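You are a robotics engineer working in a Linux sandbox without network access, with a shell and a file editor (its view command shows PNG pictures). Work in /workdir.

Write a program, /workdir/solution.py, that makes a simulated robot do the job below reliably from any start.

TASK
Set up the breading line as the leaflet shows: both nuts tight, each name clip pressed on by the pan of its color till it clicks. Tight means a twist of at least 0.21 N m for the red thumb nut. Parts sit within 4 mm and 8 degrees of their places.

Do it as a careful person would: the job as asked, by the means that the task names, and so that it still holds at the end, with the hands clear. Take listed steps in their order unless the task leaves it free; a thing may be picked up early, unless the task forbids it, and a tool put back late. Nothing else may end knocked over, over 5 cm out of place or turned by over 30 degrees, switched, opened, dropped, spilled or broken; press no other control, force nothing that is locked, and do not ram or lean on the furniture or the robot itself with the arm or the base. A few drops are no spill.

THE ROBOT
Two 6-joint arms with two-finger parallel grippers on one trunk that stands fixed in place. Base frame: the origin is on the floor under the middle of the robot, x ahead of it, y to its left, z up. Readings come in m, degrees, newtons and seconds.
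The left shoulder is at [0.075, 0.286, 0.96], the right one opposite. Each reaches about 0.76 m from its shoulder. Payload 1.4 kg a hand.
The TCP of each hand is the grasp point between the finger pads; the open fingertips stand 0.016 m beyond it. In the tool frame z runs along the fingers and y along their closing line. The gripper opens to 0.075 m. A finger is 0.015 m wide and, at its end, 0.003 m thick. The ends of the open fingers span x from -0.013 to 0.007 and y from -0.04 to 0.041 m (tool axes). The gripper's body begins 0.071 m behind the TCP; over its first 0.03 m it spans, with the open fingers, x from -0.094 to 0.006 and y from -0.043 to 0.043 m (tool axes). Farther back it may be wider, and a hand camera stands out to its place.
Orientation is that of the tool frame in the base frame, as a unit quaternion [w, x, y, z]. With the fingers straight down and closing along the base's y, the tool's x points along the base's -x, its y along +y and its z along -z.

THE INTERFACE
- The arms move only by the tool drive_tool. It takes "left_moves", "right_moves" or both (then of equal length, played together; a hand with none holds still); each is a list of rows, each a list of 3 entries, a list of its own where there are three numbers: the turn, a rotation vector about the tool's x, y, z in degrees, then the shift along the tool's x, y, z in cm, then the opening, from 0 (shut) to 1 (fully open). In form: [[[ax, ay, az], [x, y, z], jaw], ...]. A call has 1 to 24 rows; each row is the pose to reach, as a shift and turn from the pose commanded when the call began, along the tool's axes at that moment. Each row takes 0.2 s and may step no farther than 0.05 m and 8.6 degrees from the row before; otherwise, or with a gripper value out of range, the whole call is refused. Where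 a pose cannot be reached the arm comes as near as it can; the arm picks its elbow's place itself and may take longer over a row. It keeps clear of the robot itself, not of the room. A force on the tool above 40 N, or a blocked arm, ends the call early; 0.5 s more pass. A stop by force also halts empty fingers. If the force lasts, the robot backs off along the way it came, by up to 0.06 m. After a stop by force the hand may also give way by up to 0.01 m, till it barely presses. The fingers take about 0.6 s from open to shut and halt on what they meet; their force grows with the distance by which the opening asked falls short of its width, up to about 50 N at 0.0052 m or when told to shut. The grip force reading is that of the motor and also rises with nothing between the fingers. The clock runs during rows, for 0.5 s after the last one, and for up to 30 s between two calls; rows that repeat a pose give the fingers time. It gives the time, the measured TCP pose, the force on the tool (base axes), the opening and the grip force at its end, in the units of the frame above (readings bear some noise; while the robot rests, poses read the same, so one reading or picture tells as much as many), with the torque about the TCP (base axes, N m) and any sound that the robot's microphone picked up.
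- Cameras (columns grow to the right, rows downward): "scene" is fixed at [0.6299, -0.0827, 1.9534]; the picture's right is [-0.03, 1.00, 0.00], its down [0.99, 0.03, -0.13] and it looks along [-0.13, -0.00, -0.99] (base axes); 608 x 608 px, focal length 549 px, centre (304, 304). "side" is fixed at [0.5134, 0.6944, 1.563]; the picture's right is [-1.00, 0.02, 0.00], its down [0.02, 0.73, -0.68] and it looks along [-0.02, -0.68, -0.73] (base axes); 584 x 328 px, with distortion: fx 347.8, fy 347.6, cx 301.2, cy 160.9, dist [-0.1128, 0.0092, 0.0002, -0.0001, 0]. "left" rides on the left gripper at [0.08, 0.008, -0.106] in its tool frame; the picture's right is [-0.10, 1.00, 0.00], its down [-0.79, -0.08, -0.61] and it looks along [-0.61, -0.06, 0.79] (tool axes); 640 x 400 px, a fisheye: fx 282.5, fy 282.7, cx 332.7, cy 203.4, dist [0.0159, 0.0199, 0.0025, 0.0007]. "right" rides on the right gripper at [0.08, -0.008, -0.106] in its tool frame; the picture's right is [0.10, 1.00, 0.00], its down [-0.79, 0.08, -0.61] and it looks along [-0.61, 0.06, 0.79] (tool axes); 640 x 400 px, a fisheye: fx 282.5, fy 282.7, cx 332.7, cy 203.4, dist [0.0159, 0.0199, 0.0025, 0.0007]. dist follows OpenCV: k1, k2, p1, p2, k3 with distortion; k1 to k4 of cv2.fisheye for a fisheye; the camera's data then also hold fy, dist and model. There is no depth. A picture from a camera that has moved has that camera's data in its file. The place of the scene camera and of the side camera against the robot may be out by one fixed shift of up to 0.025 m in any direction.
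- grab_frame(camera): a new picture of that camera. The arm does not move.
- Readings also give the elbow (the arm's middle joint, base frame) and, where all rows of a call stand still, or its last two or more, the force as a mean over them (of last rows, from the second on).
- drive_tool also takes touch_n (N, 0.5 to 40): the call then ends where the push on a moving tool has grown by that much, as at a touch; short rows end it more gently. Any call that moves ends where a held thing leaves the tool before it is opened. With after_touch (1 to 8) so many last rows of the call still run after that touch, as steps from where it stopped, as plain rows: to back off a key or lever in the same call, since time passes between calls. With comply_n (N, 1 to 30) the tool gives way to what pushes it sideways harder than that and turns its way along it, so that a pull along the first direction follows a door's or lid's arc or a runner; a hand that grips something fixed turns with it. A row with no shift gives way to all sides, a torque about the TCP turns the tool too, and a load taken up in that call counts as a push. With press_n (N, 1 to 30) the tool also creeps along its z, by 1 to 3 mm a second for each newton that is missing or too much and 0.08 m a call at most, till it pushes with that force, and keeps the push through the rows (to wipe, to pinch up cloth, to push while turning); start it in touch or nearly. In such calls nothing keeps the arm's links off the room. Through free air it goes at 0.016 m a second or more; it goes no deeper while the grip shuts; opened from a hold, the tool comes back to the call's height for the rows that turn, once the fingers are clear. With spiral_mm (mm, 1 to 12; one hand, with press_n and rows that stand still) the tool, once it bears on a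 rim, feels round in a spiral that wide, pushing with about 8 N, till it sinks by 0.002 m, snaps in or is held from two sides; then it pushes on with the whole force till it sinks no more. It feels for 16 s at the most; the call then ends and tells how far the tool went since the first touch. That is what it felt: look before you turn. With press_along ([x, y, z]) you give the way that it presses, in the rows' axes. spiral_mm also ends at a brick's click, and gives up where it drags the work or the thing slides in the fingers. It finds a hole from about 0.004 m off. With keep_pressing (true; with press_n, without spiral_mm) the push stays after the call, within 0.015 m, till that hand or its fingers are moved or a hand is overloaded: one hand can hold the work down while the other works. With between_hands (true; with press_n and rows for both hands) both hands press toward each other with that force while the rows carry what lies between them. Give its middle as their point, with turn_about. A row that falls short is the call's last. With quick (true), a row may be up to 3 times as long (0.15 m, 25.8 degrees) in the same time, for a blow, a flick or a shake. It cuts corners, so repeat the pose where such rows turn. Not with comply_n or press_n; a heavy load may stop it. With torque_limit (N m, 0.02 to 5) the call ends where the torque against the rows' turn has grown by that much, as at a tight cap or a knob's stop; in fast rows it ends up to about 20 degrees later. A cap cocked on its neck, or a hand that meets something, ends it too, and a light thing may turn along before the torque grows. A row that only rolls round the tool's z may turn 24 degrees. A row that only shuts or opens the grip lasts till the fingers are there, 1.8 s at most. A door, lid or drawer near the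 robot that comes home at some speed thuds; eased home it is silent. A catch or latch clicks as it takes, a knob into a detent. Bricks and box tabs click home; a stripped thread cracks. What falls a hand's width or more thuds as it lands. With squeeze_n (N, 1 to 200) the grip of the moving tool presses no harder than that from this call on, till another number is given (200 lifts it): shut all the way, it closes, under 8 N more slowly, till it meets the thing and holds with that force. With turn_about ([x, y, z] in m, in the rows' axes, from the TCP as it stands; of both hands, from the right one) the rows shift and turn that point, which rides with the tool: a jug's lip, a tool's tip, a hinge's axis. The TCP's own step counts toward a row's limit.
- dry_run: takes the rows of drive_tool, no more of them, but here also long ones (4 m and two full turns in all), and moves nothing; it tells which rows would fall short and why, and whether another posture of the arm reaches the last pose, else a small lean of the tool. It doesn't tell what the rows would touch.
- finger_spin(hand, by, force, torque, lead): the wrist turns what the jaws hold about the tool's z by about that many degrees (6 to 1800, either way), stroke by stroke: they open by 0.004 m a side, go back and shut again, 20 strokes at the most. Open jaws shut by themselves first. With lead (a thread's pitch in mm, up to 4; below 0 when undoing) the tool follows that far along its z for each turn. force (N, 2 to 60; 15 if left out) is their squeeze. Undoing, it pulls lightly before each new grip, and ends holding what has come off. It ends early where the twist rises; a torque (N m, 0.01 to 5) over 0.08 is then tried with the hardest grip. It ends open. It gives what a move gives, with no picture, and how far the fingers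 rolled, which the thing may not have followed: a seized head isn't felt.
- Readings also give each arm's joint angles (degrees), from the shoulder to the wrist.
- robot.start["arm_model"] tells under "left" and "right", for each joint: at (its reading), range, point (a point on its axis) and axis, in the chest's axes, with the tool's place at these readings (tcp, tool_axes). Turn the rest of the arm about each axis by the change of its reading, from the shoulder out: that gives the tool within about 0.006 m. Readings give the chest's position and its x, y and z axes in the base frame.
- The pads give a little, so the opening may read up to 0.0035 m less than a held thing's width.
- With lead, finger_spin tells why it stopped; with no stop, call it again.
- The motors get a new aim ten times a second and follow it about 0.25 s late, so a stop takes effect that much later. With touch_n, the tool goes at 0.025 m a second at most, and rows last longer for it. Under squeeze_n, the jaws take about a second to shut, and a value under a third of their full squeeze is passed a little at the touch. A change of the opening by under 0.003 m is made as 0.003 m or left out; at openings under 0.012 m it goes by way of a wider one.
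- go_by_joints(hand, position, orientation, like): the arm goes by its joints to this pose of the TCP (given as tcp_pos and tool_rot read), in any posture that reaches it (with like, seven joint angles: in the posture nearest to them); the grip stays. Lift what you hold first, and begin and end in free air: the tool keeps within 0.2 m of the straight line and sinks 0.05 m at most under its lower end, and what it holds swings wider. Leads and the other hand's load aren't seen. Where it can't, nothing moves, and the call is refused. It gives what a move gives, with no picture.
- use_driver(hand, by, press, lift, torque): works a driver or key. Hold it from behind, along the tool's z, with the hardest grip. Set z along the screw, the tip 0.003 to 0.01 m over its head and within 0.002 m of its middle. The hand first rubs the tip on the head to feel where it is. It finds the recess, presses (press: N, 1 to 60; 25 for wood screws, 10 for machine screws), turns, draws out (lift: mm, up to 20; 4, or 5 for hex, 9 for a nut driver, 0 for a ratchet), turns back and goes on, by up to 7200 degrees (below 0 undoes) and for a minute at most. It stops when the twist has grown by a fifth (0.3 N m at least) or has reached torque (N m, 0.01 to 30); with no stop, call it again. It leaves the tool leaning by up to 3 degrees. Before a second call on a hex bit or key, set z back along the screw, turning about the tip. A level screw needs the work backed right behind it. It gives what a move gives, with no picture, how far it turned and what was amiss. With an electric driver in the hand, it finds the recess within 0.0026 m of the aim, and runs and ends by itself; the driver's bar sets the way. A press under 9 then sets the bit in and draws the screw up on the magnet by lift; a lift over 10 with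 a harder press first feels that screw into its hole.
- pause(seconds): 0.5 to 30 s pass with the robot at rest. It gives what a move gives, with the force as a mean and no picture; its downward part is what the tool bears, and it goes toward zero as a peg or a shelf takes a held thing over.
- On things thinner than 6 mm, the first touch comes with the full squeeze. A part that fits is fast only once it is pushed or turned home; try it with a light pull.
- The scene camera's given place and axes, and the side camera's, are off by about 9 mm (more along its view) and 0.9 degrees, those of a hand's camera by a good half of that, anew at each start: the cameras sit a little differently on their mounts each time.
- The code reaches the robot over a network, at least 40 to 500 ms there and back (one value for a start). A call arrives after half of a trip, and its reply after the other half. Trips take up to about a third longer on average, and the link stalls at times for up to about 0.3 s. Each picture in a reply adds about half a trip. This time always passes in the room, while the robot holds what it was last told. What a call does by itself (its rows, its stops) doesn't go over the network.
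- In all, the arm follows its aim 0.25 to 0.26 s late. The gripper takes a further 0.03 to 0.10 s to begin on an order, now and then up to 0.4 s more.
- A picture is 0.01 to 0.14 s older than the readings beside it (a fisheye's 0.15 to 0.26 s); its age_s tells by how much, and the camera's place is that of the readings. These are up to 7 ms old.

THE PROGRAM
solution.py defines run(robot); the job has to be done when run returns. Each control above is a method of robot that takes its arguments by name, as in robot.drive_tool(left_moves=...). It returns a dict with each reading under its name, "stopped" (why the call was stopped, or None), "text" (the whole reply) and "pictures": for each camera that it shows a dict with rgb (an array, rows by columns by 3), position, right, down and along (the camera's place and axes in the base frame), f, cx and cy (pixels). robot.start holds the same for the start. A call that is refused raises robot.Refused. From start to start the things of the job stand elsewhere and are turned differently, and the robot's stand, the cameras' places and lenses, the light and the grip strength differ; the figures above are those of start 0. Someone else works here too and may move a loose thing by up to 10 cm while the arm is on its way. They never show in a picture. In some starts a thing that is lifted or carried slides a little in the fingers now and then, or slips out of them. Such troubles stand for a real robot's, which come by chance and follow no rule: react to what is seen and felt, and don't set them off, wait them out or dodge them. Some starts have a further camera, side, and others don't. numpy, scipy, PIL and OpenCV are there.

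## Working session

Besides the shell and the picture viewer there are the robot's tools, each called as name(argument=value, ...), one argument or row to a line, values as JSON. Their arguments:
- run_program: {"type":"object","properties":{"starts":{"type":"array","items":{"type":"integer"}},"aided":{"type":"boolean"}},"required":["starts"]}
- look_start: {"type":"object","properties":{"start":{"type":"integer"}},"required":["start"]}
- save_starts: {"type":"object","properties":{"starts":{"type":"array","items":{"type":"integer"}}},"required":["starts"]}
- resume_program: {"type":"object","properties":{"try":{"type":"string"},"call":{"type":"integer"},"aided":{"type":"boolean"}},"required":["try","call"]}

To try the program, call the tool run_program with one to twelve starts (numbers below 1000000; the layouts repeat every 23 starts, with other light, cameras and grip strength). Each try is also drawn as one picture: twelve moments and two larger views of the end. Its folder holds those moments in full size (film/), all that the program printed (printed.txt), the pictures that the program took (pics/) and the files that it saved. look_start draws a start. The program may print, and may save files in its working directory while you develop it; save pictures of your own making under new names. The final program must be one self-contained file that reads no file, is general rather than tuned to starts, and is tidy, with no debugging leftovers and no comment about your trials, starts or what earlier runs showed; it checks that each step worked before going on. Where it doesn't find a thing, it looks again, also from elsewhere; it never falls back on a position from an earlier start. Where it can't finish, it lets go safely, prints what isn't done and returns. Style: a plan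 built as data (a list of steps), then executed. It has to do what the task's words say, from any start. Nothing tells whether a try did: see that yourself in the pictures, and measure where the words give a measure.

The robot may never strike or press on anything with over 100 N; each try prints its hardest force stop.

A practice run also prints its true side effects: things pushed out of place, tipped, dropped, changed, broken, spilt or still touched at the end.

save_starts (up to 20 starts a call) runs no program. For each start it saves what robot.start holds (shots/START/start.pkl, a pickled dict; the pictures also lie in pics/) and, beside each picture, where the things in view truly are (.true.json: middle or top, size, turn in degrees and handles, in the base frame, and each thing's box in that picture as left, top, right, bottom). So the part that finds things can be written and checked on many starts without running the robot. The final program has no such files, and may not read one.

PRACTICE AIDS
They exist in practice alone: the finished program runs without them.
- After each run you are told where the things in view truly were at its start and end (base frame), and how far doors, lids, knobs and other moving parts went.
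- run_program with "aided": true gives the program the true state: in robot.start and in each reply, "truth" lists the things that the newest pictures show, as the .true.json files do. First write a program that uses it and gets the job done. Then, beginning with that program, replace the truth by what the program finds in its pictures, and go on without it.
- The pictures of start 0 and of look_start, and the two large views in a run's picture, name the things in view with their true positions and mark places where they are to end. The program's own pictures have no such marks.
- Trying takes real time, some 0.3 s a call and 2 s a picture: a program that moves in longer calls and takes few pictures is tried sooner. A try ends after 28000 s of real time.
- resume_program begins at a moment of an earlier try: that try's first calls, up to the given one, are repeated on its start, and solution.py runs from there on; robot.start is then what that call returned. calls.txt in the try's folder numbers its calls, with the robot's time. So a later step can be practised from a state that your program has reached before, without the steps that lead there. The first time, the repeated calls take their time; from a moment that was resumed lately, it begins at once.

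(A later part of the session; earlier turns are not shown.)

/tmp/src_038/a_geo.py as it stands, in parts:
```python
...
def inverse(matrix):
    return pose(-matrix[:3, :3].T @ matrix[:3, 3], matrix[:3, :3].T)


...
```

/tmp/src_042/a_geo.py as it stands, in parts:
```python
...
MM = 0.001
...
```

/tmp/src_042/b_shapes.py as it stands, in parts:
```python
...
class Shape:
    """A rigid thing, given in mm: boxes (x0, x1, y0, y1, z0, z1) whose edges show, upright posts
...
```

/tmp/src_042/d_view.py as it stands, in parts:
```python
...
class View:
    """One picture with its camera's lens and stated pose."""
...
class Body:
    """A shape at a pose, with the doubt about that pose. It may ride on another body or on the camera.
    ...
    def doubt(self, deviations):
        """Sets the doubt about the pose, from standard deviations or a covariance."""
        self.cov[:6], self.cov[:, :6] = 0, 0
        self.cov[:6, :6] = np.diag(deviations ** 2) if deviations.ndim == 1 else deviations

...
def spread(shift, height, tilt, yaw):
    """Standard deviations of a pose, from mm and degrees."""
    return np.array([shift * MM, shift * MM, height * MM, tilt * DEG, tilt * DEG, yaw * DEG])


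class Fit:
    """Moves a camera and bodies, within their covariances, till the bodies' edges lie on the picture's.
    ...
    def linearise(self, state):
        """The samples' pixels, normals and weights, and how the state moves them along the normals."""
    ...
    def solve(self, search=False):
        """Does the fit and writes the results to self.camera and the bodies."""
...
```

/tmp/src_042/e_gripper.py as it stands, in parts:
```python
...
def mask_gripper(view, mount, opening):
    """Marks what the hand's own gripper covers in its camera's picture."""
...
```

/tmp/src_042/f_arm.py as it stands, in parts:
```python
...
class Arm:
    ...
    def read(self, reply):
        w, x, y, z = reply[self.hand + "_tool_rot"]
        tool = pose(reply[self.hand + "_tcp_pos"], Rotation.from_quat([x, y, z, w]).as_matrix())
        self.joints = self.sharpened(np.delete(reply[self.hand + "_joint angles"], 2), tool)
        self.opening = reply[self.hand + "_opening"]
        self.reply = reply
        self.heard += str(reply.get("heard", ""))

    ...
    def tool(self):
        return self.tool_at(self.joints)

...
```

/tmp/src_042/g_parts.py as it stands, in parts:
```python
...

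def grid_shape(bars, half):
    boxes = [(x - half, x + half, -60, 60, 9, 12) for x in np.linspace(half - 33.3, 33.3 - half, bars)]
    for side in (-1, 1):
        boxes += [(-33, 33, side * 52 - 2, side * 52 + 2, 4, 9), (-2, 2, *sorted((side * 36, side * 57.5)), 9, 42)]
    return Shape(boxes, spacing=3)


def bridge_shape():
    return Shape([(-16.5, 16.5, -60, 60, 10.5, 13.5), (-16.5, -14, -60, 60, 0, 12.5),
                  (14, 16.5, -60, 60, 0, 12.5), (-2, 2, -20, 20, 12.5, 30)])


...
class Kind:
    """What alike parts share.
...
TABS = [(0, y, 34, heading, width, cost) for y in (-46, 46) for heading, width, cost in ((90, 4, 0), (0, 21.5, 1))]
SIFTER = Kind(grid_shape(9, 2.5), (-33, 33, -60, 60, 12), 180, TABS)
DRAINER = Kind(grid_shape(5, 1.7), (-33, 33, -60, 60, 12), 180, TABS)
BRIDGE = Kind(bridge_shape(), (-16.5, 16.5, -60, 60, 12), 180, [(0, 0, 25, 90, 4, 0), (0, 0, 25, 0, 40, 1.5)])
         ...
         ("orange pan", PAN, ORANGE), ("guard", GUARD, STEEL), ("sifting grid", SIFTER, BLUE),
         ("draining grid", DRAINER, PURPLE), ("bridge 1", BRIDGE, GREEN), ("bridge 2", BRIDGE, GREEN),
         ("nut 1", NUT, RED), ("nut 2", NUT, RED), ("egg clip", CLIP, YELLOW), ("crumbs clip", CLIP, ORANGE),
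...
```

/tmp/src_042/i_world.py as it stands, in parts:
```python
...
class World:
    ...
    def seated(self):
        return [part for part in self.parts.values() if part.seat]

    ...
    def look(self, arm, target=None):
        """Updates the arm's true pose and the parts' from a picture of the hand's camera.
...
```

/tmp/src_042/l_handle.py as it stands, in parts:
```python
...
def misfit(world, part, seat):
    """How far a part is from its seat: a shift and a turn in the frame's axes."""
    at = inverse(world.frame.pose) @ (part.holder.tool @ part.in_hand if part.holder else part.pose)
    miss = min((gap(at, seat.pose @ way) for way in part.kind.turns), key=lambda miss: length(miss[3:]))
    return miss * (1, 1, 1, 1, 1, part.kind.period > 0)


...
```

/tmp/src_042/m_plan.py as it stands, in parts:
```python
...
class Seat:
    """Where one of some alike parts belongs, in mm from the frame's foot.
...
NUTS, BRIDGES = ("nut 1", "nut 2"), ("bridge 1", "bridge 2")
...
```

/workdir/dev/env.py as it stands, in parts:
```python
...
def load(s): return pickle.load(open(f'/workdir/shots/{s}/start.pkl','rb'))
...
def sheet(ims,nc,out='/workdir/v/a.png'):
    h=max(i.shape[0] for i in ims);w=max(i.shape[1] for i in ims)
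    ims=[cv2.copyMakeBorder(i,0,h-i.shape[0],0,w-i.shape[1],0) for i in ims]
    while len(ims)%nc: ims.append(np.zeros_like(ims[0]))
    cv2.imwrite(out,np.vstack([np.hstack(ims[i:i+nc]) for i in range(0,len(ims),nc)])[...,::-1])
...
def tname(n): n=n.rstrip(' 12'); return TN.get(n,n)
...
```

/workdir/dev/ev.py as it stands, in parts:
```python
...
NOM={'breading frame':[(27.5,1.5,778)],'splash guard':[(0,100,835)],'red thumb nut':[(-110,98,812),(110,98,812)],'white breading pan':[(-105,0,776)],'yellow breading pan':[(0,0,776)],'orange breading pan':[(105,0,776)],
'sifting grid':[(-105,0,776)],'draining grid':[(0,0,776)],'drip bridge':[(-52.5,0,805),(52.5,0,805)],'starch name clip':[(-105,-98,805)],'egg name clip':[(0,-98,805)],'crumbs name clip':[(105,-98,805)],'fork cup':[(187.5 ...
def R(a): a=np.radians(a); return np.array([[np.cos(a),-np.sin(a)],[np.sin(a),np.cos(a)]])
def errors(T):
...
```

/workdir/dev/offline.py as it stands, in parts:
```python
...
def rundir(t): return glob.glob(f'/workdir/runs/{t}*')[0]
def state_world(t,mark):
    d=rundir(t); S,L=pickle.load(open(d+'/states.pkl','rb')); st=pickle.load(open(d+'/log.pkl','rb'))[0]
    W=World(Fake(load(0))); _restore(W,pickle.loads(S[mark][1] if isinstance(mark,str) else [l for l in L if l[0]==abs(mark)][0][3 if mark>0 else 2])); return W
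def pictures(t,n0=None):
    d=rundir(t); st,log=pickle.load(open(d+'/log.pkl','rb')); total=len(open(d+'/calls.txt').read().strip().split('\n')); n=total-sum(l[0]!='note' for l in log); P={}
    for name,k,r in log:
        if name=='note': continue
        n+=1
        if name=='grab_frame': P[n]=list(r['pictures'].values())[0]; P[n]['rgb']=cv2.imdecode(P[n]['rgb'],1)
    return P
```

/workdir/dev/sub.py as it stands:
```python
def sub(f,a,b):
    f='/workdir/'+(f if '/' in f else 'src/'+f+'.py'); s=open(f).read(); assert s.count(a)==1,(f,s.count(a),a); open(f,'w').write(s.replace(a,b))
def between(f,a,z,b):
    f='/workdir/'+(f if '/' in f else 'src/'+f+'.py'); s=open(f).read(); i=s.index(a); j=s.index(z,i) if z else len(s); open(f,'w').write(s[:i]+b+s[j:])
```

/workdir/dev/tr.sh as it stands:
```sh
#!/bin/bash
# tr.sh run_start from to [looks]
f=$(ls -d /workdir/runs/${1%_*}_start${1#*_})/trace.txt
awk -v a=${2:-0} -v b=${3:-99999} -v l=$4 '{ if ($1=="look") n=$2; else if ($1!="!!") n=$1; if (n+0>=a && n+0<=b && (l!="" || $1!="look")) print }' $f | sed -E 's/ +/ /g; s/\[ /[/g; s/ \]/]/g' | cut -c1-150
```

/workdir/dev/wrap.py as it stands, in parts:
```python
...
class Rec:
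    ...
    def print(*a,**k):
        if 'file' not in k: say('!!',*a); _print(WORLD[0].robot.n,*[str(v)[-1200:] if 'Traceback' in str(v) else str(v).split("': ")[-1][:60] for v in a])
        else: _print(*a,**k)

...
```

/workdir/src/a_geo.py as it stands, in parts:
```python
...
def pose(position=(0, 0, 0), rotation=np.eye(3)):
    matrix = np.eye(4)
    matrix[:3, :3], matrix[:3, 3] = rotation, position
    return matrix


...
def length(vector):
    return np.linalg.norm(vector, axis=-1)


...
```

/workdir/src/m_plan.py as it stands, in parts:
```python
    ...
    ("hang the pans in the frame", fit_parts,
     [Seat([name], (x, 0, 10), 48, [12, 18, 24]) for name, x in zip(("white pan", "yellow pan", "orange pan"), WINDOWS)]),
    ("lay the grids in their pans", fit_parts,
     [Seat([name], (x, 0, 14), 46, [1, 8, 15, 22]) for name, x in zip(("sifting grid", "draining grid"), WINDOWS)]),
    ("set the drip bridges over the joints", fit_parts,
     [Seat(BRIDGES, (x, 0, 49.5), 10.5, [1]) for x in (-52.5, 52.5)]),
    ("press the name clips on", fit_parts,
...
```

View /workdir/v/a.png

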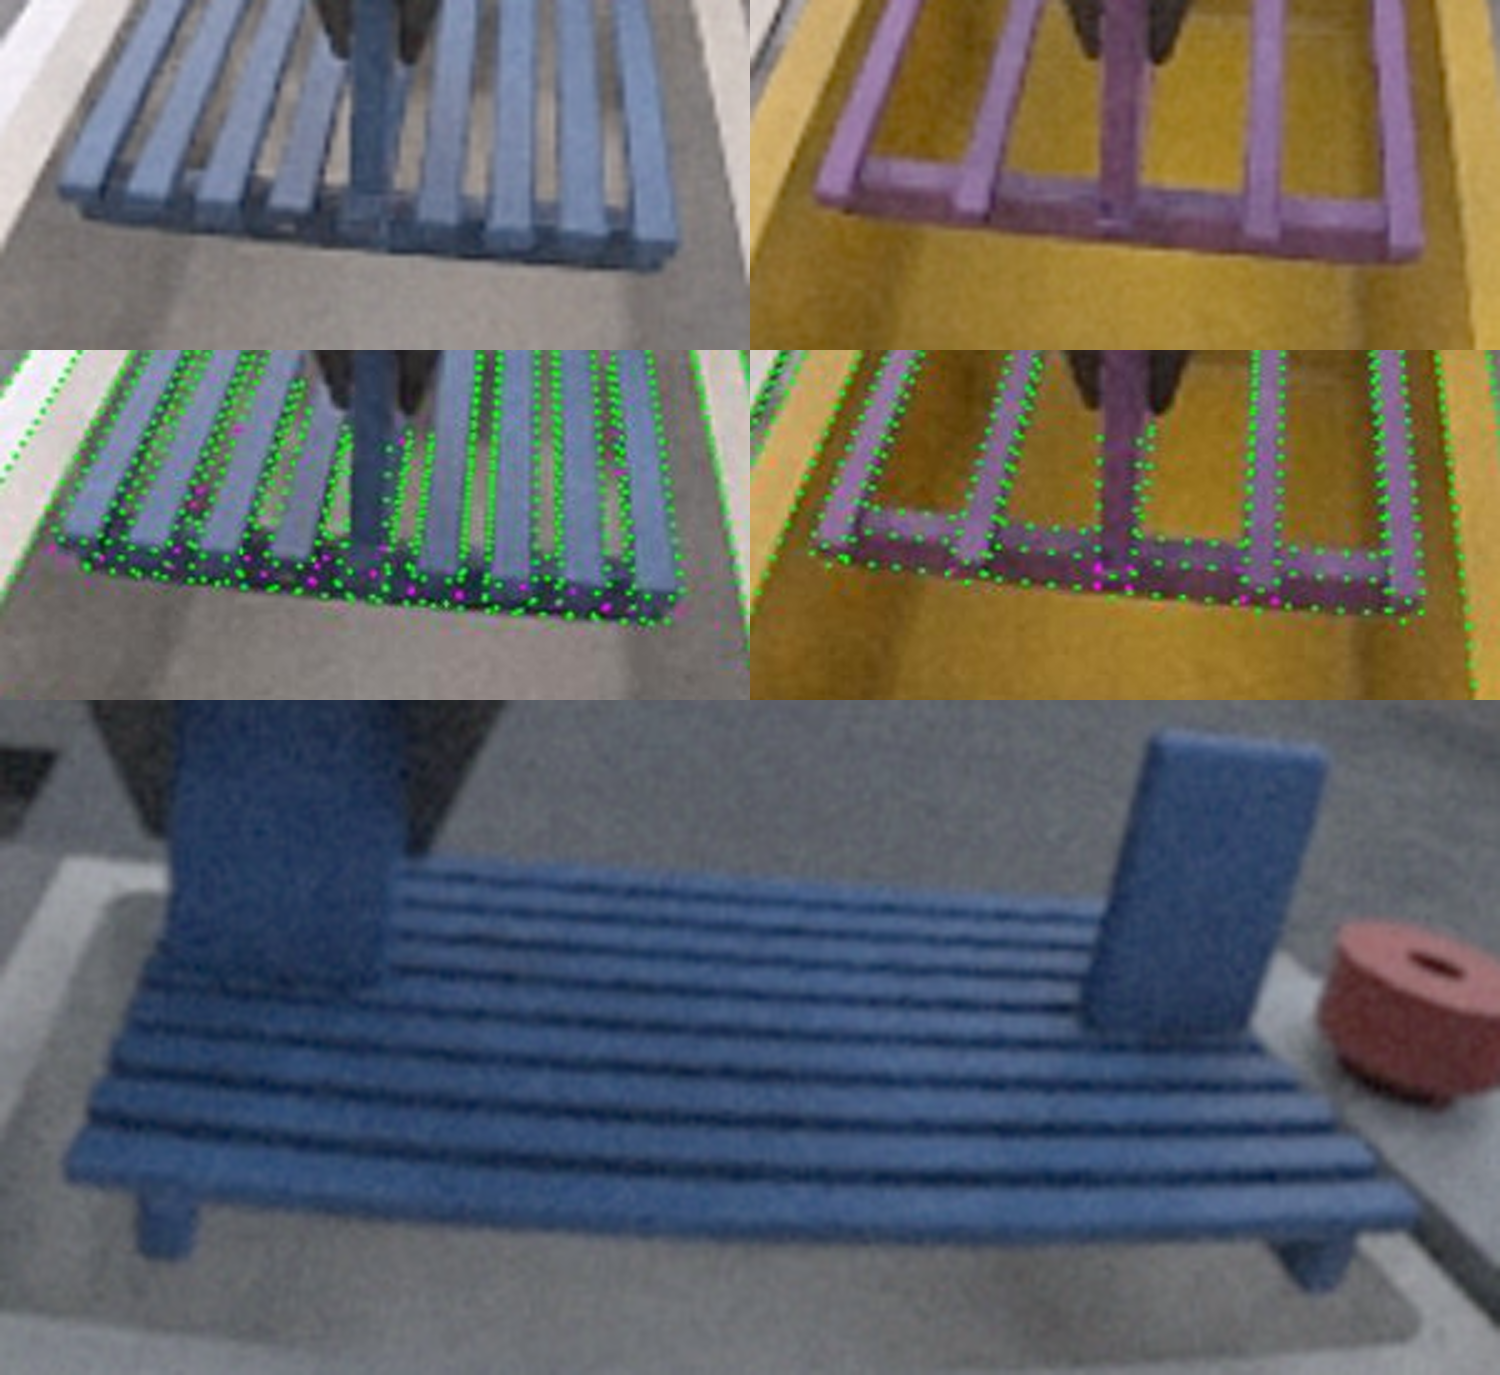

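```bash
cd /workdir && cat dev/env.py && ls dev && cat > dev/t_grid.py <<'E'
exec(open('/workdir/dev/offline.py').read())
def looks(t):
    return pickle.load(open(rundir(t)+'/states.pkl','rb'))[1]
def gshape(bars,half,L=60,zt=12,zb=9,fy=52,fw=2,fz=4,fx=33,t0=36,t1=57.5,tz=42,W=33.3,tw=2):
    boxes=[(x-half,x+half,-L,L,zb,zt) for x in np.linspace(half-W,W-half,bars)]
    for side in(-1,1): boxes+=[(-fx,fx,side*fy-fw,side*fy+fw,fz,zb+.5),(-tw,tw,*sorted((side*t0,side*t1)),zb,tz)]
    return Shape(boxes,spacing=3)
def draw(fit,sc=2):
    im=cv2.resize((255*(fit.view.rgb/255.)**.7).astype('u1'),None,fx=sc,fy=sc,interpolation=cv2.INTER_CUBIC)
    P=fit.linearise(fit.state)[0]
    for p,m in zip(P,fit.match): cv2.circle(im,tuple(int(v) for v in ((p+.5)*sc-.5)*8),8,(0,255,0) if m>0.3 else (255,0,255),-1,cv2.LINE_AA,3)
    a,b=(P.min(0)*sc-30).astype(int).clip(0),(P.max(0)*sc+30).astype(int)
    return im[a[1]:b[1],a[0]:b[0]][::-1,::-1,::-1].copy()
def one(t,n,name,shape,P=None):
    W=state_world(t,n); hand=[l for l in looks(t) if l[0]==n][0][1]; arm=[a for a in W.arms if a.hand==hand][0]
    v=View((P or pictures(t))[n]); mask_gripper(v,arm.mount,arm.opening); p=W.parts[name]
    b=Body('g',shape,p.pose,spread(3,3,2,2)); return Fit(v,arm.tool@arm.mount,np.zeros((6,6)),[b]).solve(True),b
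if __name__=='__main__':
    ims=[]
    for kw in({},dict(fz=0),dict(fz=0,fw=2.5,zb=8)):
        fit,b=one('042_start120',1105,'sifting grid',gshape(9,2.5,**kw)); print(b.agreement); ims.append(draw(fit,5)[:600,:1400])
    cv2.imwrite('v/a.png',np.vstack([cv2.copyMakeBorder(i,0,0,0,1400-i.shape[1],0) for i in ims]))
E
export OMP_NUM_THREADS=1 OPENBLAS_NUM_THREADS=1; python dev/t_grid.py
```

```text
import pickle,json,glob,sys,time,os
for _f in [f[9:] for f in sorted(glob.glob('/workdir/src/*.py'))]+['dev/models.py']: exec(compile(open('/workdir/'+_f).read(),_f,'exec'))
np.set_printoptions(suppress=True,precision=2,linewidth=220)
def load(s): return pickle.load(open(f'/workdir/shots/{s}/start.pkl','rb'))
def truth(s):
    out={}
    for c in ('scene','side','left','right'):
        try: t=json.load(open(f'/workdir/shots/{s}/pics/000_{c}.true.json'))['things']
        except FileNotFoundError: continue
        for o in t: out[(o['name'],tuple(o['centre']))]=o
    return [o for o in out.values() if o['name'] in KIND]
def toolpose(d,h):
    q=d[h+'_tool_rot']; return pose(d[h+'_tcp_pos'],Rotation.from_quat([q[1],q[2],q[3],q[0]]).as_matrix())
def g6(v): return np.r_[v[:3]/MM,v[3:]/DEG]
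def draw(fit,sc=2,rot=True,gamma=0.8):
    im=cv2.resize((255*(fit.view.rgb/255.)**gamma).astype('u1'),None,fx=sc,fy=sc,interpolation=cv2.INTER_CUBIC)
    if len(fit.owner)>=10:
        px=fit.linearise(fit.state)[0]
        for p,m in zip(px,getattr(fit,'match',np.zeros(len(px)))):
            cv2.circle(im,tuple(int(v) for v in ((p+.5)*sc-.5)*8),6,(0,255,0) if m>0.3 else (255,0,255),-1,cv2.LINE_AA,3)
    return im[::-1,::-1].copy() if rot and fit.view.fisheye else im
def sheet(ims,nc,out='/workdir/v/a.png'):
    h=max(i.shape[0] for i in ims);w=max(i.shape[1] for i in ims)
    ims=[cv2.copyMakeBorder(i,0,h-i.shape[0],0,w-i.shape[1],0) for i in ims]
    while len(ims)%nc: ims.append(np.zeros_like(ims[0]))
    cv2.imwrite(out,np.vstack([np.hstack(ims[i:i+nc]) for i in range(0,len(ims),nc)])[...,::-1])
def rough_mask(view,tool,opening):
    cam=inverse(view.stated)@tool
    g=opening/2/MM
    hulls=[[(x,s*(g+y),z) for x,y,z in[(8,-2,20),(-14,-2,20),(8,5,20),(-14,5,20),(10,-3,-70),(-90,-3,-70),(10,32,-60),(-90,32,-60)]] for s in(-1,1)]
    hulls+=[[(x,y,z) for x in(-100,10) for y in(-62,62) for z in(-66,-160)]]
    for h in hulls:
        h=np.array(h)*MM; t=np.linspace(0,1,7)[:,None,None,None]
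        P=(h[:,None]*t+h[None]*(1-t)).reshape(-1,3)
        cv2.fillConvexPoly(view.usable,cv2.convexHull(view.project(apply(cam,P)).astype('i4')),0)
def ray(view,px):
    p=(np.asarray(px,float)-view.centre)/view.focal; r=length(p); a=r.copy() if np.ndim(r) else r
    if view.fisheye:
        for _ in range(20): a=r/np.polyval([*view.dist[3::-1],1],a**2)
        return np.r_[p/r*np.sin(a),np.cos(a)]
    return unit(np.r_[p,1])
def runlog(name): return pickle.load(open(f'/workdir/runs/{name}/log.pkl','rb'))
SH={k:build(k) for k in PAR}
def scene_fit(s,view):
    bodies=[Body(o['name'],SH[KIND[o['name']]],true_pose(o),spread(.5,.2,.1,.3)) for o in truth(s%23)]
    return Fit(view,view.stated,np.diag(spread(14,16,.6,.6)**2),bodies).solve(search=True)
def scenes():
    for s in range(40): yield s,View(load(s)['pictures']['scene'])
    for f in sorted(glob.glob('/workdir/runs/01[23]_*')):
        st,log=runlog(os.path.basename(f)); yield int(f.split('start')[1]),View([d for n,k,d in log if n=='grab_frame' and k['camera']=='scene'][0]['pictures']['scene'])
TN={'frame':'breading frame','white pan':'white breading pan','yellow pan':'yellow breading pan','orange pan':'orange breading pan','guard':'splash guard','bridge':'drip bridge','nut':'red thumb nut','egg clip':'egg name clip','crumbs clip':'crumbs name clip','starch clip':'starch name clip','cup':'fork cup'}
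def tname(n): n=n.rstrip(' 12'); return TN.get(n,n)
def true_of(part,things,to_true=np.eye(4)):
    return min([o for o in things if o['name']==tname(part.name)],key=lambda o:length(true_pose(o)[:2,3]-(to_true@part.pose)[:2,3]))
class Fake:
    def __init__(s,start): s.start=start; s.next=None
    def grab_frame(s,camera): return s.next
_s.py
cam.py
close.py
dims.py
dims2.py
dims3.py
e1.py
e10.py
e11.py
e12.py
e13.py
e2.py
e3.py
e4.py
e5.py
e6.py
e7.py
e8.py
e9.py
env.py
errs.py
ev.py
fingerfit.py
fits.py
fl.py
full.py
fv.py
jl.py
kin.py
layouts.py
mk.py
models.py
offline.py
plot.py
raw.py
replay.py
short.py
smoke.py
sub.py
t_contact.py
t_face.py
t_fast.py
t_find.py
t_fric.py
t_fric2.py
t_j.py
t_look.py
t_plan.py
t_rel.py
t_scan.py
t_slip.py
t_str.py
t_survey.py
t_sv.py
t_track.py
tr.sh
tx.py
wrap.py
x1.py
x2.py
x3.py
xlib.py
0.709893678771114
0.7008582040861806
0.6818437291527636
```

View /workdir/v/a.png

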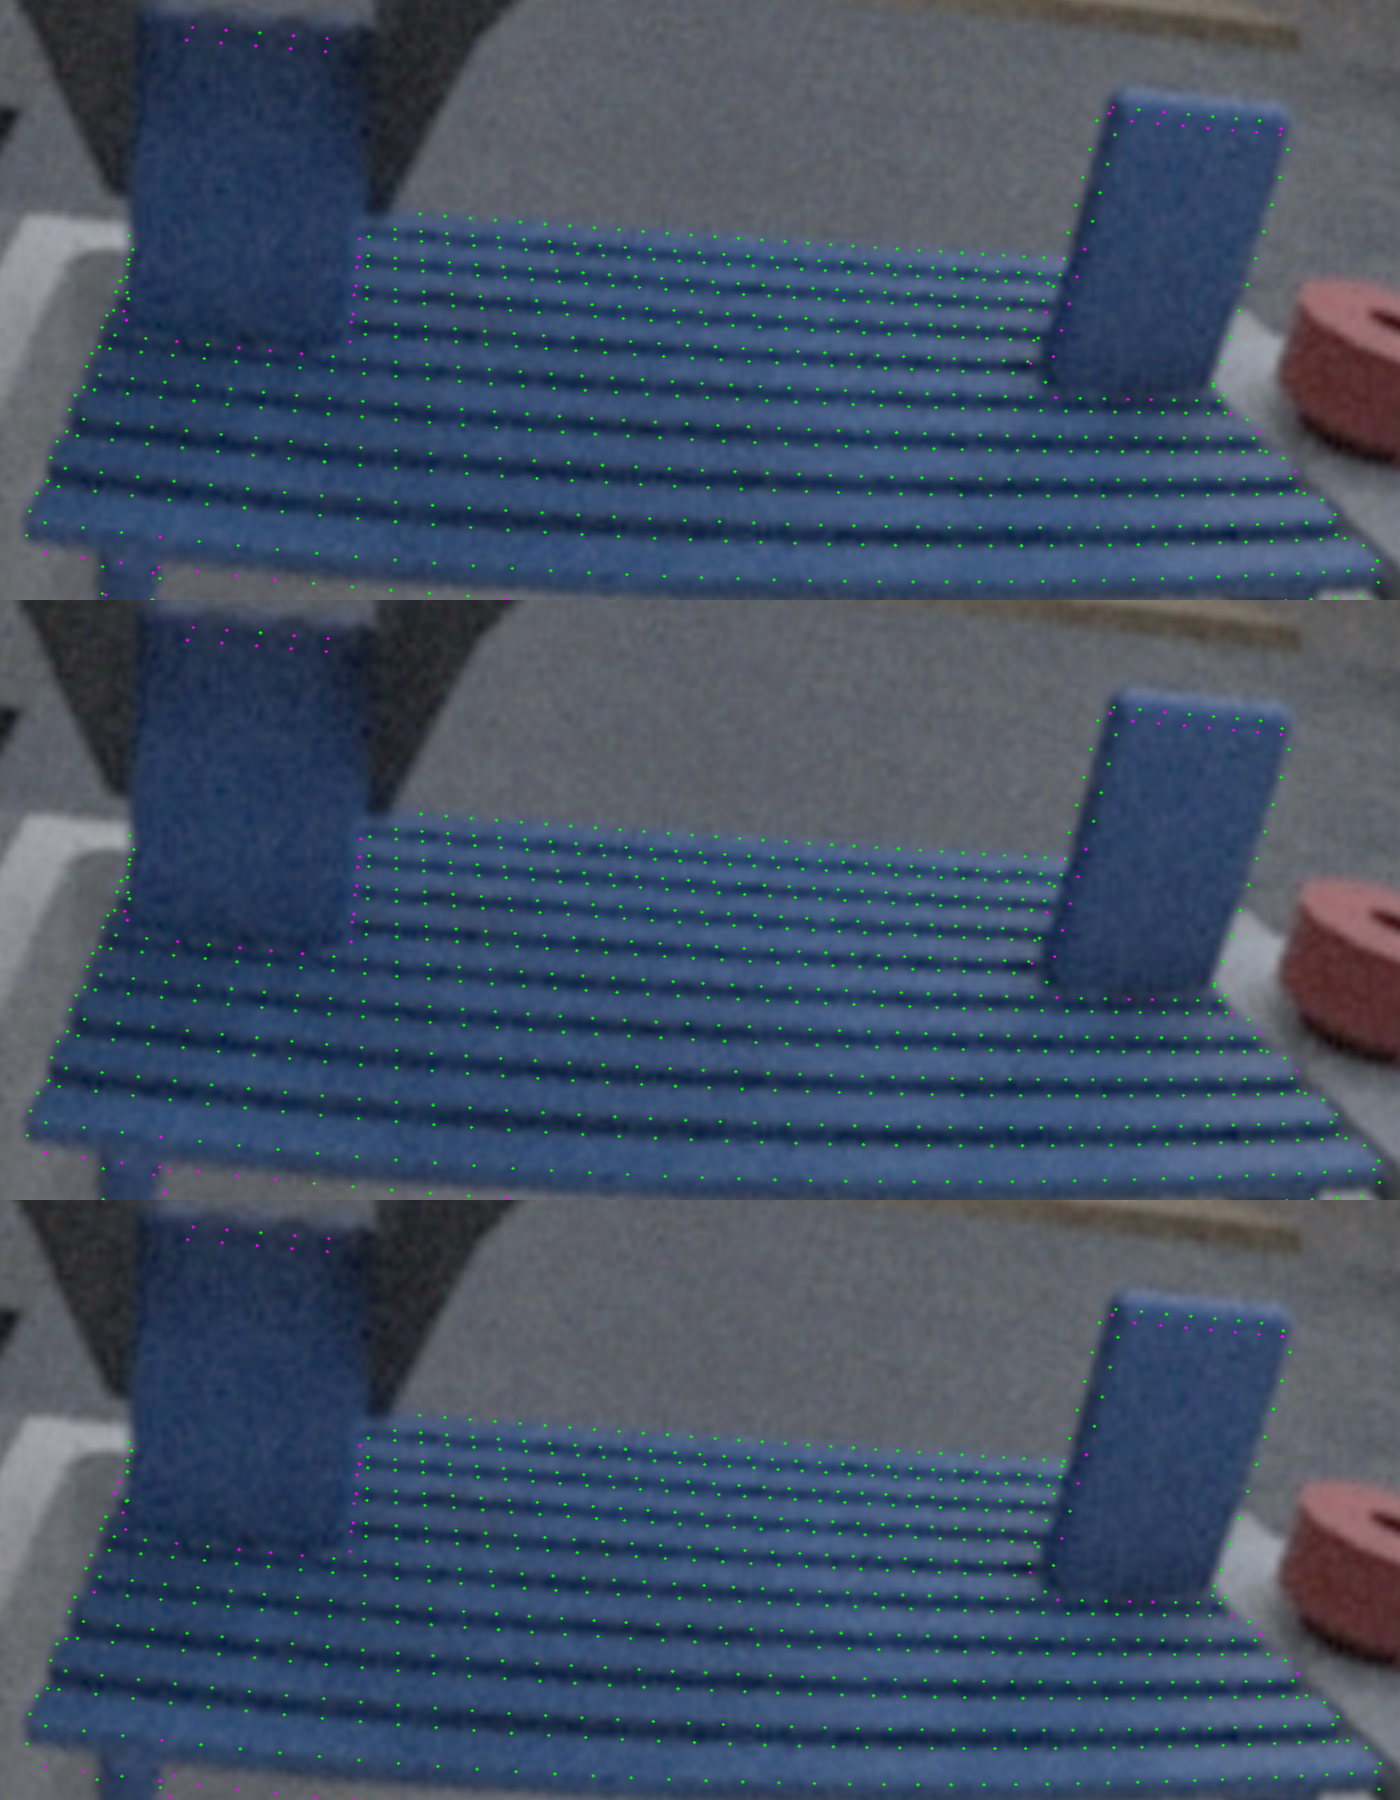

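```bash
cd /workdir && export OMP_NUM_THREADS=1 OPENBLAS_NUM_THREADS=1; grep -H "move.*grid.* h[13] " runs/0{38,42}_*/trace.txt | sed 's/runs.//; s/.trace.txt//' | cut -c1-110; cat > dev/t_grid2.py <<'E'
exec(open('/workdir/dev/t_grid.py').read().split("if __name__")[0])
kw=eval(sys.argv[1]); ims=[]
for a in sys.argv[2:]:
    t,n,k=a.split(':'); t=t.replace('_','_start')
    fit,b=one(t,int(n),'sifting grid' if k=='s' else 'draining grid',gshape(*((9,2.5) if k=='s' else (5,1.7)),**kw)); print(a,b.agreement); im=draw(fit,5); s=min(900/im.shape[1],560/im.shape[0],1); ims.append(cv2.resize(im,None,fx=s,fy=s,interpolation=cv2.INTER_AREA)[...,::-1])
sheet(ims,2)
E
sed -i 's/int(v) for v in ((p+.5)\*sc-.5)\*8),8,/int(v) for v in ((p+.5)*sc-.5)*8),12,/' dev/t_grid.py; dev/tr.sh 042_124 0 9999 l | awk '/move/{p=($0~/sifting/ && $0~/seat/)} p' | cut -c1-60 | head -8;  dev/tr.sh 042_126 0 9999 l | awk '/move/{p=($0~/draining/ && $0~/seat/)} p' | cut -c1-60 | head -8
```

```text
038_start104:1366 2398s move sifting grid right p50 h3 t0 cost 10.5 spot 0.40 0.21 0.74
038_start112: 779 1816s move draining grid right p28 h3 t0 cost 3.9 seat
038_start112: 805 1886s move sifting grid right p46 h3 t15 cost 21.6 spot 0.49 -0.21 0.74
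042_start120:  24   96s move draining grid right p35 h1 t0 cost 11.2 spot 0.62 -0.28 0.74
042_start120:1078 2826s move sifting grid right p35 h1 t0 cost 8.5 seat
042_start121: 986 2610s move sifting grid right p50 h3 t-15 cost 12.6 spot 0.37 0.12 0.74
042_start121:1022 2702s move sifting grid right p20 h1 t0 cost 3.4 seat
042_start121:1067 2807s move draining grid right p28 h3 t0 cost 3.2 seat
042_start124:1108 2866s move sifting grid right p35 h3 t0 cost 8.5 seat
042_start126:1097 3110s move draining grid right p28 h3 t0 cost 3.1 seat
042_start127:1060 2651s move sifting grid right p50 h3 t0 cost 10.2 spot 0.58 -0.51 0.74
042_start128: 890 2497s move sifting grid right p46 h3 t0 cost 7.8 spot 0.62 -0.35 0.74
042_start131: 948 2571s move sifting grid right p50 h1 t0 cost 9.7 spot 0.64 -0.37 0.74
1108 2866s move sifting grid right p35 h3 t0 cost 8.5 seat
 look 1111 [0.1 -0.1 2.3 -0. 0.7 0.2] frame 0.83/26 sifting 
 look 1121 [-0.3 0.6 1.2 -0.1 0.3 0.1] frame 0.83/33 sifting
 look 1129 [-1. -1.8 1. 0. 0.3 -0.] frame 0.76/42 sifting gr
 look 1136 [-0.1 0.5 0.1 -0.1 -0.1 -0.1] frame 0.85/37 sifti
1136 2927s pick -> open 21.1 off [-1.4 0.5 -0.5 0.5 0.5 0.5]
 look 1139 [0.8 -2.3 -1.6 -0.4 0. 0.1] frame 0.71/71 sifting
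 look 1141 [0.8 -2.2 -1.3 -0.3 -0. -0.1] frame 0.69/73 sifti
1097 3110s move draining grid right p28 h3 t0 cost 3.1 seat
 look 1102 [-0.7 2.5 0.4 0.1 -0.2 -0.1] frame 0.65/80 draini
 look 1104 [-0.3 0.9 0.4 0.1 -0.1 -0.4] frame 0.65/71 draini
 look 1107 [-0.1 1.6 0.2 0.1 -0.1 -0.4] frame 0.70/69 draini
 look 1110 [-0.3 1.9 0.2 -0. -0.2 -0.2] frame 0.66/69 draini
1110 3146s pick -> open 21.1 off [0.9 0.7 0.7 0.1 0.1 0.2] 0
 look 1113 [0.8 -3.1 -0.7 -0.3 -0. -0.2] frame 0.75/96 drain
 look 1115 [0.8 -2.1 -0.4 -0.3 -0.1 -0.2] frame 0.76/81 drai
```

```bash
cd /workdir && export OMP_NUM_THREADS=1 OPENBLAS_NUM_THREADS=1; python dev/t_grid2.py "dict(zt=10,zb=7.5,fz=0)" 042_124:1141:s 042_126:1115:d 042_126:1102:d 042_131:999:s 042_131:941:d 042_120:1105:s
```

```text
042_124:1141:s 0.7998747166281479
042_126:1115:d 0.7439671302024459
042_126:1102:d 0.6956003282654197
042_131:999:s 0.6697953507370958
042_131:941:d 0.7081478067189529
042_120:1105:s 0.7369723288558755
```

View /workdir/v/a.png

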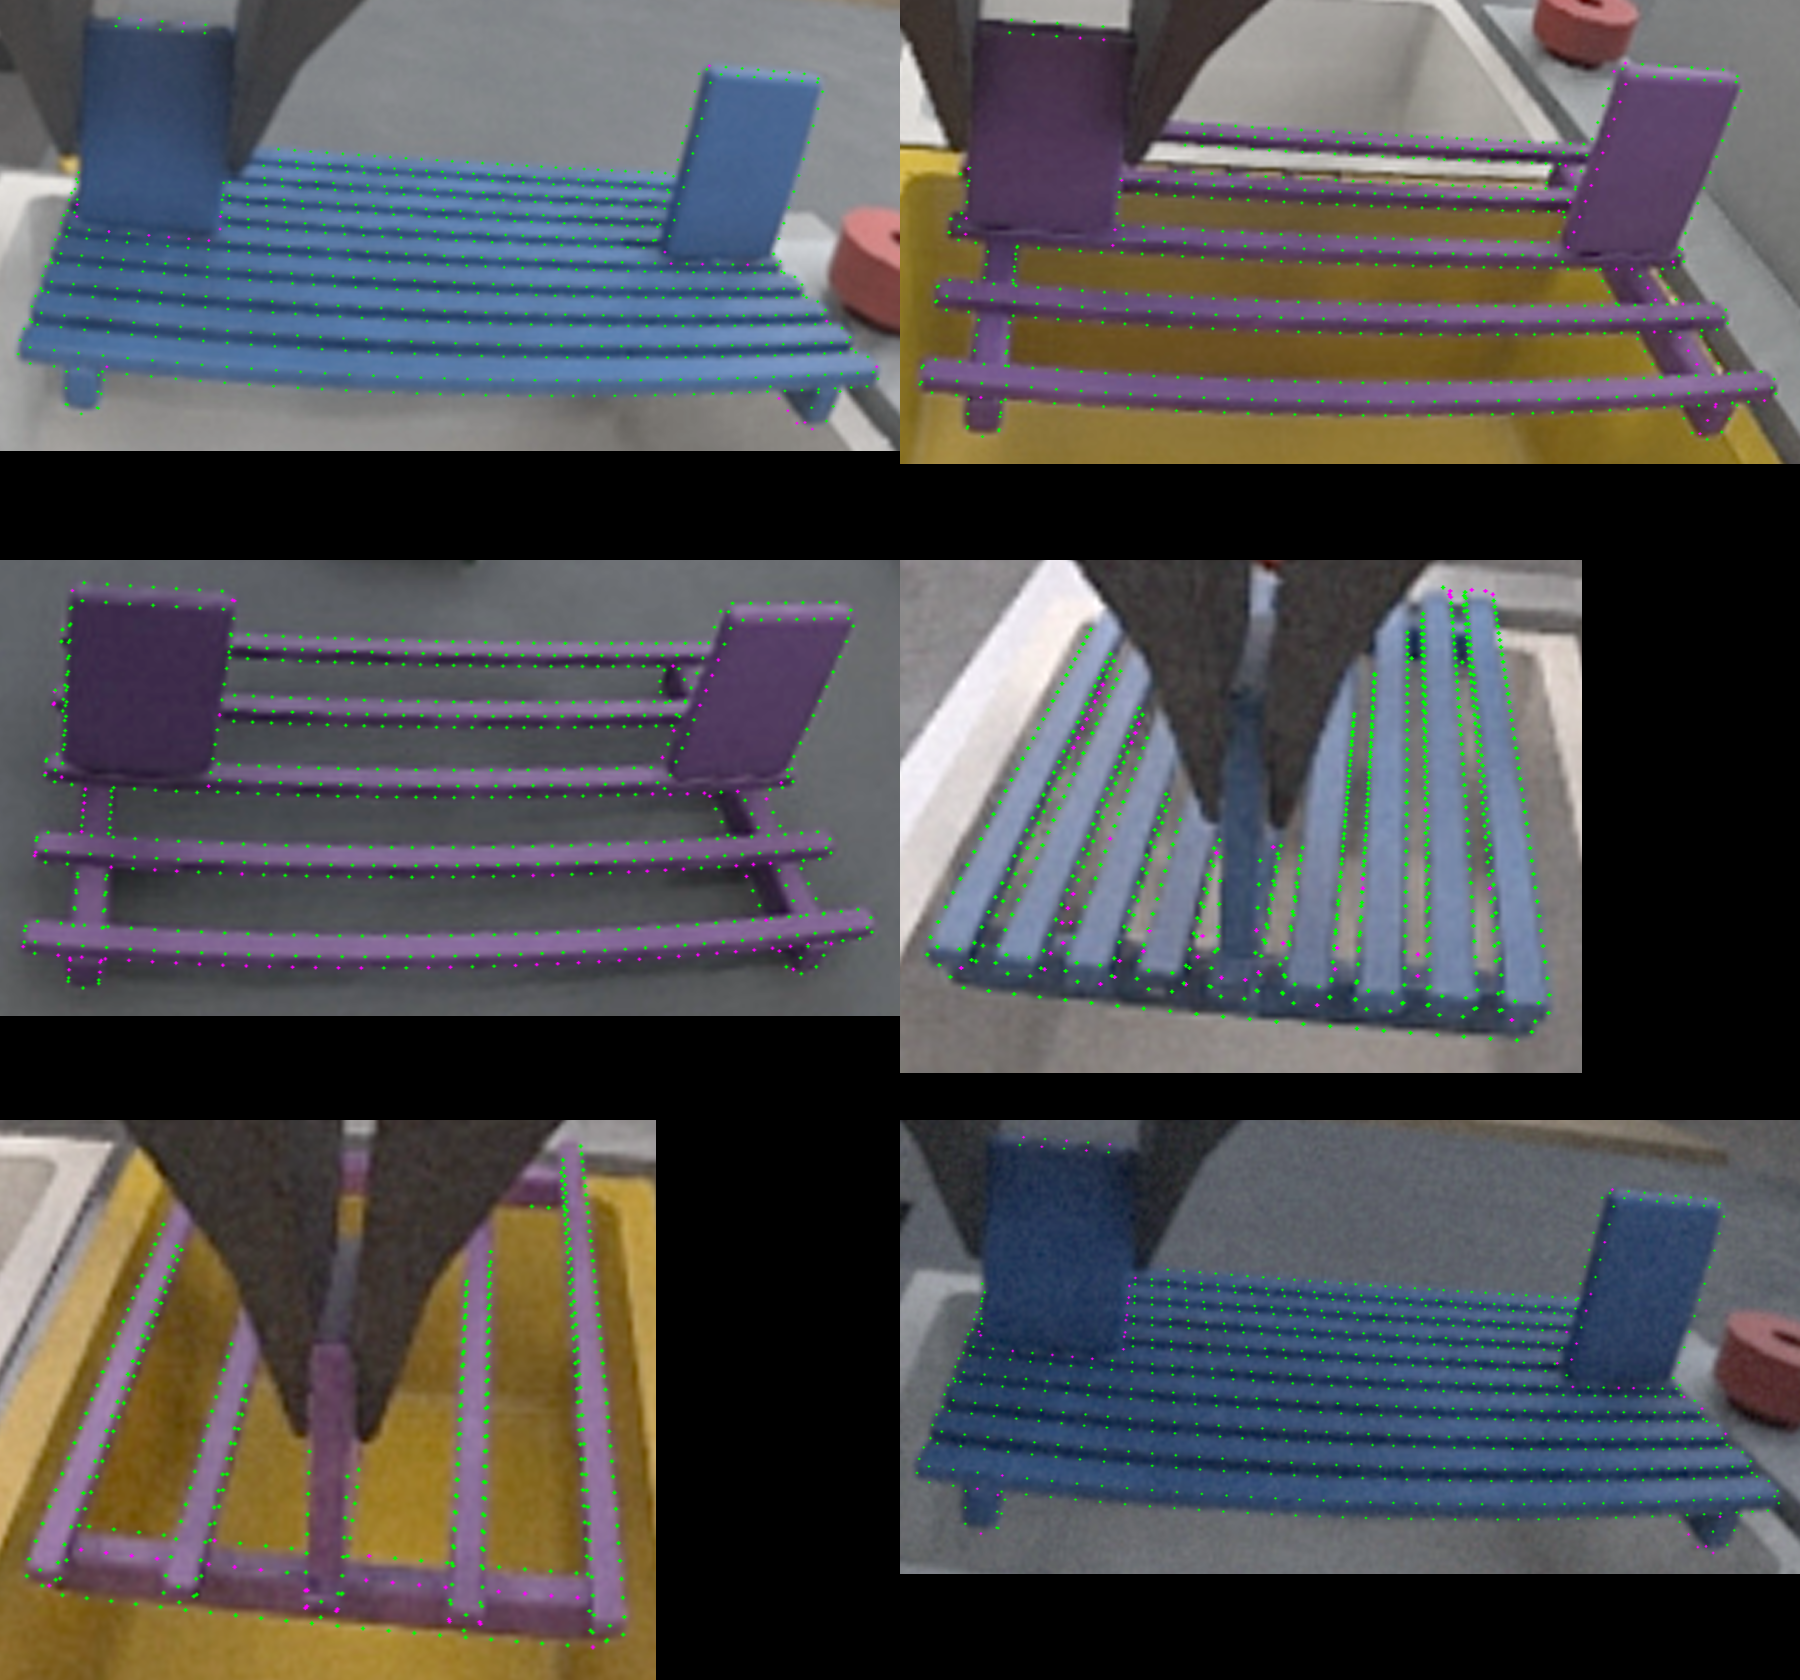

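```bash
cd /workdir && export OMP_NUM_THREADS=1 OPENBLAS_NUM_THREADS=1; python - <<'E'
exec(open('/workdir/dev/sub.py').read())
between('g_parts','def grid_shape','def bridge_shape','''def grid_shape(bars, half):
    boxes = [(x - half, x + half, -60, 60, 7.7, 10) for x in np.linspace(half - 33.3, 33.3 - half, bars)]
    for side in (-1, 1):
        boxes += [(-33, 33, *sorted((side * 50.4, side * 54)), 0.7, 7.8),
                  (-2, 2, *sorted((side * 36, side * 57.5)), 8, 42)]
    return Shape(boxes, spacing=3)


''')
sub('g_parts','SIFTER = Kind(grid_shape(9, 2.5), (-33, 33, -60, 60, 12)','SIFTER = Kind(grid_shape(9, 2.5), (-33, 33, -60, 60, 10)')
sub('g_parts','DRAINER = Kind(grid_shape(5, 1.7), (-33, 33, -60, 60, 12)','DRAINER = Kind(grid_shape(5, 1.6), (-33, 33, -60, 60, 10)')
sub('m_plan','[Seat([name], (x, 0, 14), 46, [1, 8, 15, 22])','[Seat([name], (x, 0, 15), 45, [1, 8, 15, 22])')
sub('m_plan','[Seat([name], (x, 0, 10), 48, [12, 18, 24])','[Seat([name], (x, 0, 11), 47, [11, 17, 23])')
sub('m_plan','[Seat(BRIDGES, (x, 0, 49.5), 10.5, [1])','[Seat(BRIDGES, (x, 0, 50), 10, [1])')
E
sed -n '/def grid_shape/,/def bridge/p' src/g_parts.py
cat > dev/t_insp.py <<'E'
exec(open('/workdir/dev/offline.py').read())
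import ev
def true_errors(t):
    st,log=pickle.load(open(rundir(t)+'/log.pkl','rb')); last={}
    for n,k,r in log:
        if r and r.get('truth'):
            by={}
            for o in r['truth']: by.setdefault(o['name'],[]).append(o)
            last.update({a:b for a,b in by.items() if len(b)>=len(last.get(a,[]))})
    out={}
    for o,(n,e,y,tl) in zip([o for o in sum(last.values(),[]) if o['name'] in ev.NOM],ev.errors(sum(last.values(),[]))): out.setdefault(n,[]).append(e)
    return out
def replay_look(W,t,rec,P,target):
    n,hand,before,after=rec; B=pickle.loads(before); arm=[a for a in W.arms if a.hand==hand][0]
    for k in('joints','opening'): setattr(arm,k,B['arms'][hand][k])
    W.robot.next={'pictures':{hand:P[n]}}; return W.look(arm,target)
if __name__=='__main__':
  for s in sys.argv[1:]:
    t='042_start'+s; L=pickle.load(open(rundir(t)+'/states.pkl','rb'))[1]; P=pictures(t); E=true_errors(t)
    ns=[int(l.split()[0]) for l in open(rundir(t)+'/trace.txt') if 'look_down_on -> wh' in l and l.count(':')>=28]; ns=[n for n in ns if n>ns[-1]-15]
    W=state_world(t,-ns[0])
    for p in W.seated():
        if p.kind in(SIFTER,DRAINER,BRIDGE): p.pose=W.frame.pose@p.seat.pose; p.doubt(spread(3,1,1,2))
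    for n in ns:
        fit=replay_look(W,t,[l for l in L if l[0]==n][0],P,W.frame); out=[]
        for nm in('sifting grid','draining grid','bridge 1','bridge 2','cup'):
            p=W.parts[nm]; m=misfit(W,p,p.seat)[:3]/MM; e=min(E[tname(nm)],key=lambda e:length(e-m)); out.append('%s %.2f/%3d (%4.1f %4.1f %4.1f)'%(nm[:2],p.agreement,p.seen,*(m-e)))
        print(s,n,(inverse(W.frame.pose)@fit.camera)[:3,3]/MM//1,*out)
E
python dev/t_insp.py 117 120 121 124 126 127 128 131 134
```

```text
def grid_shape(bars, half):
    boxes = [(x - half, x + half, -60, 60, 7.7, 10) for x in np.linspace(half - 33.3, 33.3 - half, bars)]
    for side in (-1, 1):
        boxes += [(-33, 33, *sorted((side * 50.4, side * 54)), 0.7, 7.8),
                  (-2, 2, *sorted((side * 36, side * 57.5)), 8, 42)]
    return Shape(boxes, spacing=3)


def bridge_shape():
117 1259 [-103. -159.  281.] si 0.63/636 ( 0.3 -1.9  0.3) dr 0.59/200 (-0.1 -2.7  0.2) br 0.67/ 64 (-0.2 -0.3  0.3) br 0.57/107 ( 0.3  0.1 -0.3) cu 0.44/ 37 (-0.4  0.7  1.4)
117 1264 [ 108. -199.  280.] si 0.75/209 ( 0.4 -1.7 -0.5) dr 0.70/214 ( 0.2 -2.0 -0.4) br 0.75/ 49 (-0.4 -0.2  0.6) br 0.72/ 93 (-0.1 -0.5  0.7) cu 0.66/ 44 (-0.5  0.4  1.3)
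120 1323 [ -90. -161.  281.] si 0.50/624 (-0.5 -1.9  0.2) dr 0.48/181 (-0.3 -0.1 -0.4) br 0.59/109 (-0.3  0.3  0.3) br 0.59/ 79 (-0.0  0.8 -0.4) cu 0.39/ 38 ( 2.3 -2.1  1.5)
120 1328 [ 112. -198.  272.] si 0.56/169 (-0.2 -1.3 -1.0) dr 0.59/210 (-0.1 -0.1 -0.9) br 0.61/ 90 (-0.4  0.2  0.7) br 0.69/ 34 (-0.6  0.7  0.2) cu 0.50/ 33 ( 1.8 -2.3  1.4)
121 1263 [-92. 126. 277.] si 0.63/733 (-0.0  2.9  2.4) dr 0.59/257 ( 0.6  0.5 -1.5) br 0.69/ 98 (-0.4  0.5  0.2) br 0.61/118 ( 0.7 -0.5 -0.5) cu 0.27/ 19 ( 1.2 -0.7  0.8)
121 1265 [153. 153. 276.] si 0.63/127 ( 0.2  2.5  1.4) dr 0.58/ 85 (-0.0  0.9 -0.7) br 0.65/ 97 ( 0.0  1.0  0.8) br 0.67/ 41 ( 0.3  0.2  0.7) cu 0.49/ 42 ( 1.0 -0.4  0.8)
124 1347 [-107. -161.  289.] si 0.67/636 ( 0.0 -2.1  2.6) dr 0.64/173 ( 0.3 -0.8 -0.1) br 0.77/ 60 ( 0.8  0.6  0.4) br 0.63/103 (-0.8  0.0 -0.3) cu 0.67/ 37 ( 0.5 -1.1  2.6)
124 1352 [ 101. -150.  282.] si 0.71/264 ( 0.6 -1.2  0.6) dr 0.60/290 ( 0.5 -0.4 -0.7) br 0.66/ 86 ( 0.6  0.5  0.5) br 0.68/108 ( 0.7 -0.3  0.5) cu 0.57/ 49 ( 1.2 -1.9  2.2)
126 1478 [-100. -133.  281.] si 0.69/697 ( 0.2 -1.8  1.3) dr 0.70/239 ( 0.6 -0.5 -1.0) br 0.63/115 ( 0.6 -0.4  0.1) br 0.75/ 95 ( 0.1  0.1  0.1) cu 0.65/ 39 (-0.5  0.6  1.8)
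126 1483 [ 130. -160.  290.] si 0.74/180 ( 0.6 -1.4 -0.1) dr 0.67/186 ( 0.4 -0.3 -0.9) br 0.73/ 86 ( 0.4 -0.8  0.6) br 0.59/ 65 (-0.6 -0.2  0.8) cu 0.69/ 33 (-0.6  0.3  1.7)
127 1497 [-105. -161.  277.] si 0.54/645 (-0.4 -3.0  1.9) dr 0.51/180 (-0.0 -0.4 -1.1) br 0.61/ 43 ( 0.3  0.4 -0.1) br 0.49/107 ( 0.2  0.3 -0.1) cu 0.48/ 27 ( 0.5  0.1 -1.9)
127 1499 [ 143. -132.  281.] si 0.55/172 ( 0.1 -1.8 -0.1) dr 0.52/211 (-0.4 -0.6 -0.6) br 0.60/ 91 (-0.3 -0.2  0.4) br 0.59/ 95 (-0.1 -0.4  0.5) cu 0.35/ 20 ( 0.8 -0.2 -1.8)
128 1209 [ -92. -153.  276.] si 0.77/661 ( 0.3 -2.1  0.5) dr 0.71/172 (-0.2 -1.6 -0.6) br 0.78/ 72 ( 0.4  0.1  0.2) br 0.68/112 (-0.4 -0.2  0.1) cu 0.65/ 38 ( 0.3 -0.0  0.1)
128 1214 [ 134. -126.  282.] si 0.79/201 ( 0.5 -1.1 -0.6) dr 0.71/273 (-0.3 -0.4 -1.1) br 0.70/ 91 ( 0.2  0.8  0.1) br 0.79/ 98 (-0.5  0.2 -0.3) cu 0.65/ 21 ( 0.5 -0.1  0.1)
131 1305 [ -70. -164.  278.] si 0.68/555 ( 0.4 -4.1  3.9) dr 0.73/288 ( 0.2 -1.7  0.4) br 0.73/ 97 (-0.2 -0.4  0.3) br 0.78/107 ( 0.6  1.0 -0.2) cu 0.68/ 42 (-0.9  0.1  1.6)
134 1417 [-82. 132. 284.] si 0.56/711 (-0.6  1.9  0.2) dr 0.64/320 ( 0.2  1.1  0.3) br 0.67/107 ( 0.9  1.0 -0.2) br 0.70/109 ( 0.5  0.4 -0.3) cu 0.52/ 47 ( 0.3  1.9  1.8)
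134 1421 [123. 133. 290.] si 0.55/261 (-0.4  1.6 -0.3) dr 0.52/286 ( 0.6  0.6 -0.3) br 0.61/105 ( 0.6  1.4  0.5) br 0.53/ 92 ( 0.3  0.5 -0.1) cu 0.55/ 53 (-0.0  1.8  1.9)
134 1423 [ 13. 134. 288.] si 0.55/442 (-0.8  1.7 -0.4) dr 0.48/435 ( 0.7  0.8 -0.2) br 0.51/ 91 ( 0.8  1.5  0.6) br 0.63/113 ( 0.4  0.4 -0.1) cu 0.62/ 52 (-0.3  1.7  1.9)
```

```bash
cd /workdir && export OMP_NUM_THREADS=1 OPENBLAS_NUM_THREADS=1; cat > dev/t_insp2.py <<'E'
exec(open('/workdir/dev/t_insp.py').read().split("if __name__")[0])
ims=[]
for s,n in(('131',1305),('127',1497)):
    t='042_start'+s; L=pickle.load(open(rundir(t)+'/states.pkl','rb'))[1]; P=pictures(t); W=state_world(t,-n)
    for p in W.seated():
        if p.kind in(SIFTER,DRAINER,BRIDGE): p.pose=W.frame.pose@p.seat.pose; p.doubt(spread(3,1,1,2))
    fit=replay_look(W,t,[l for l in L if l[0]==n][0],P,W.frame); ims.append(draw(fit,5)[900:1900,1000:2700])
sheet(ims,1)
E
python dev/t_insp2.py
```

```text
(no output)
```

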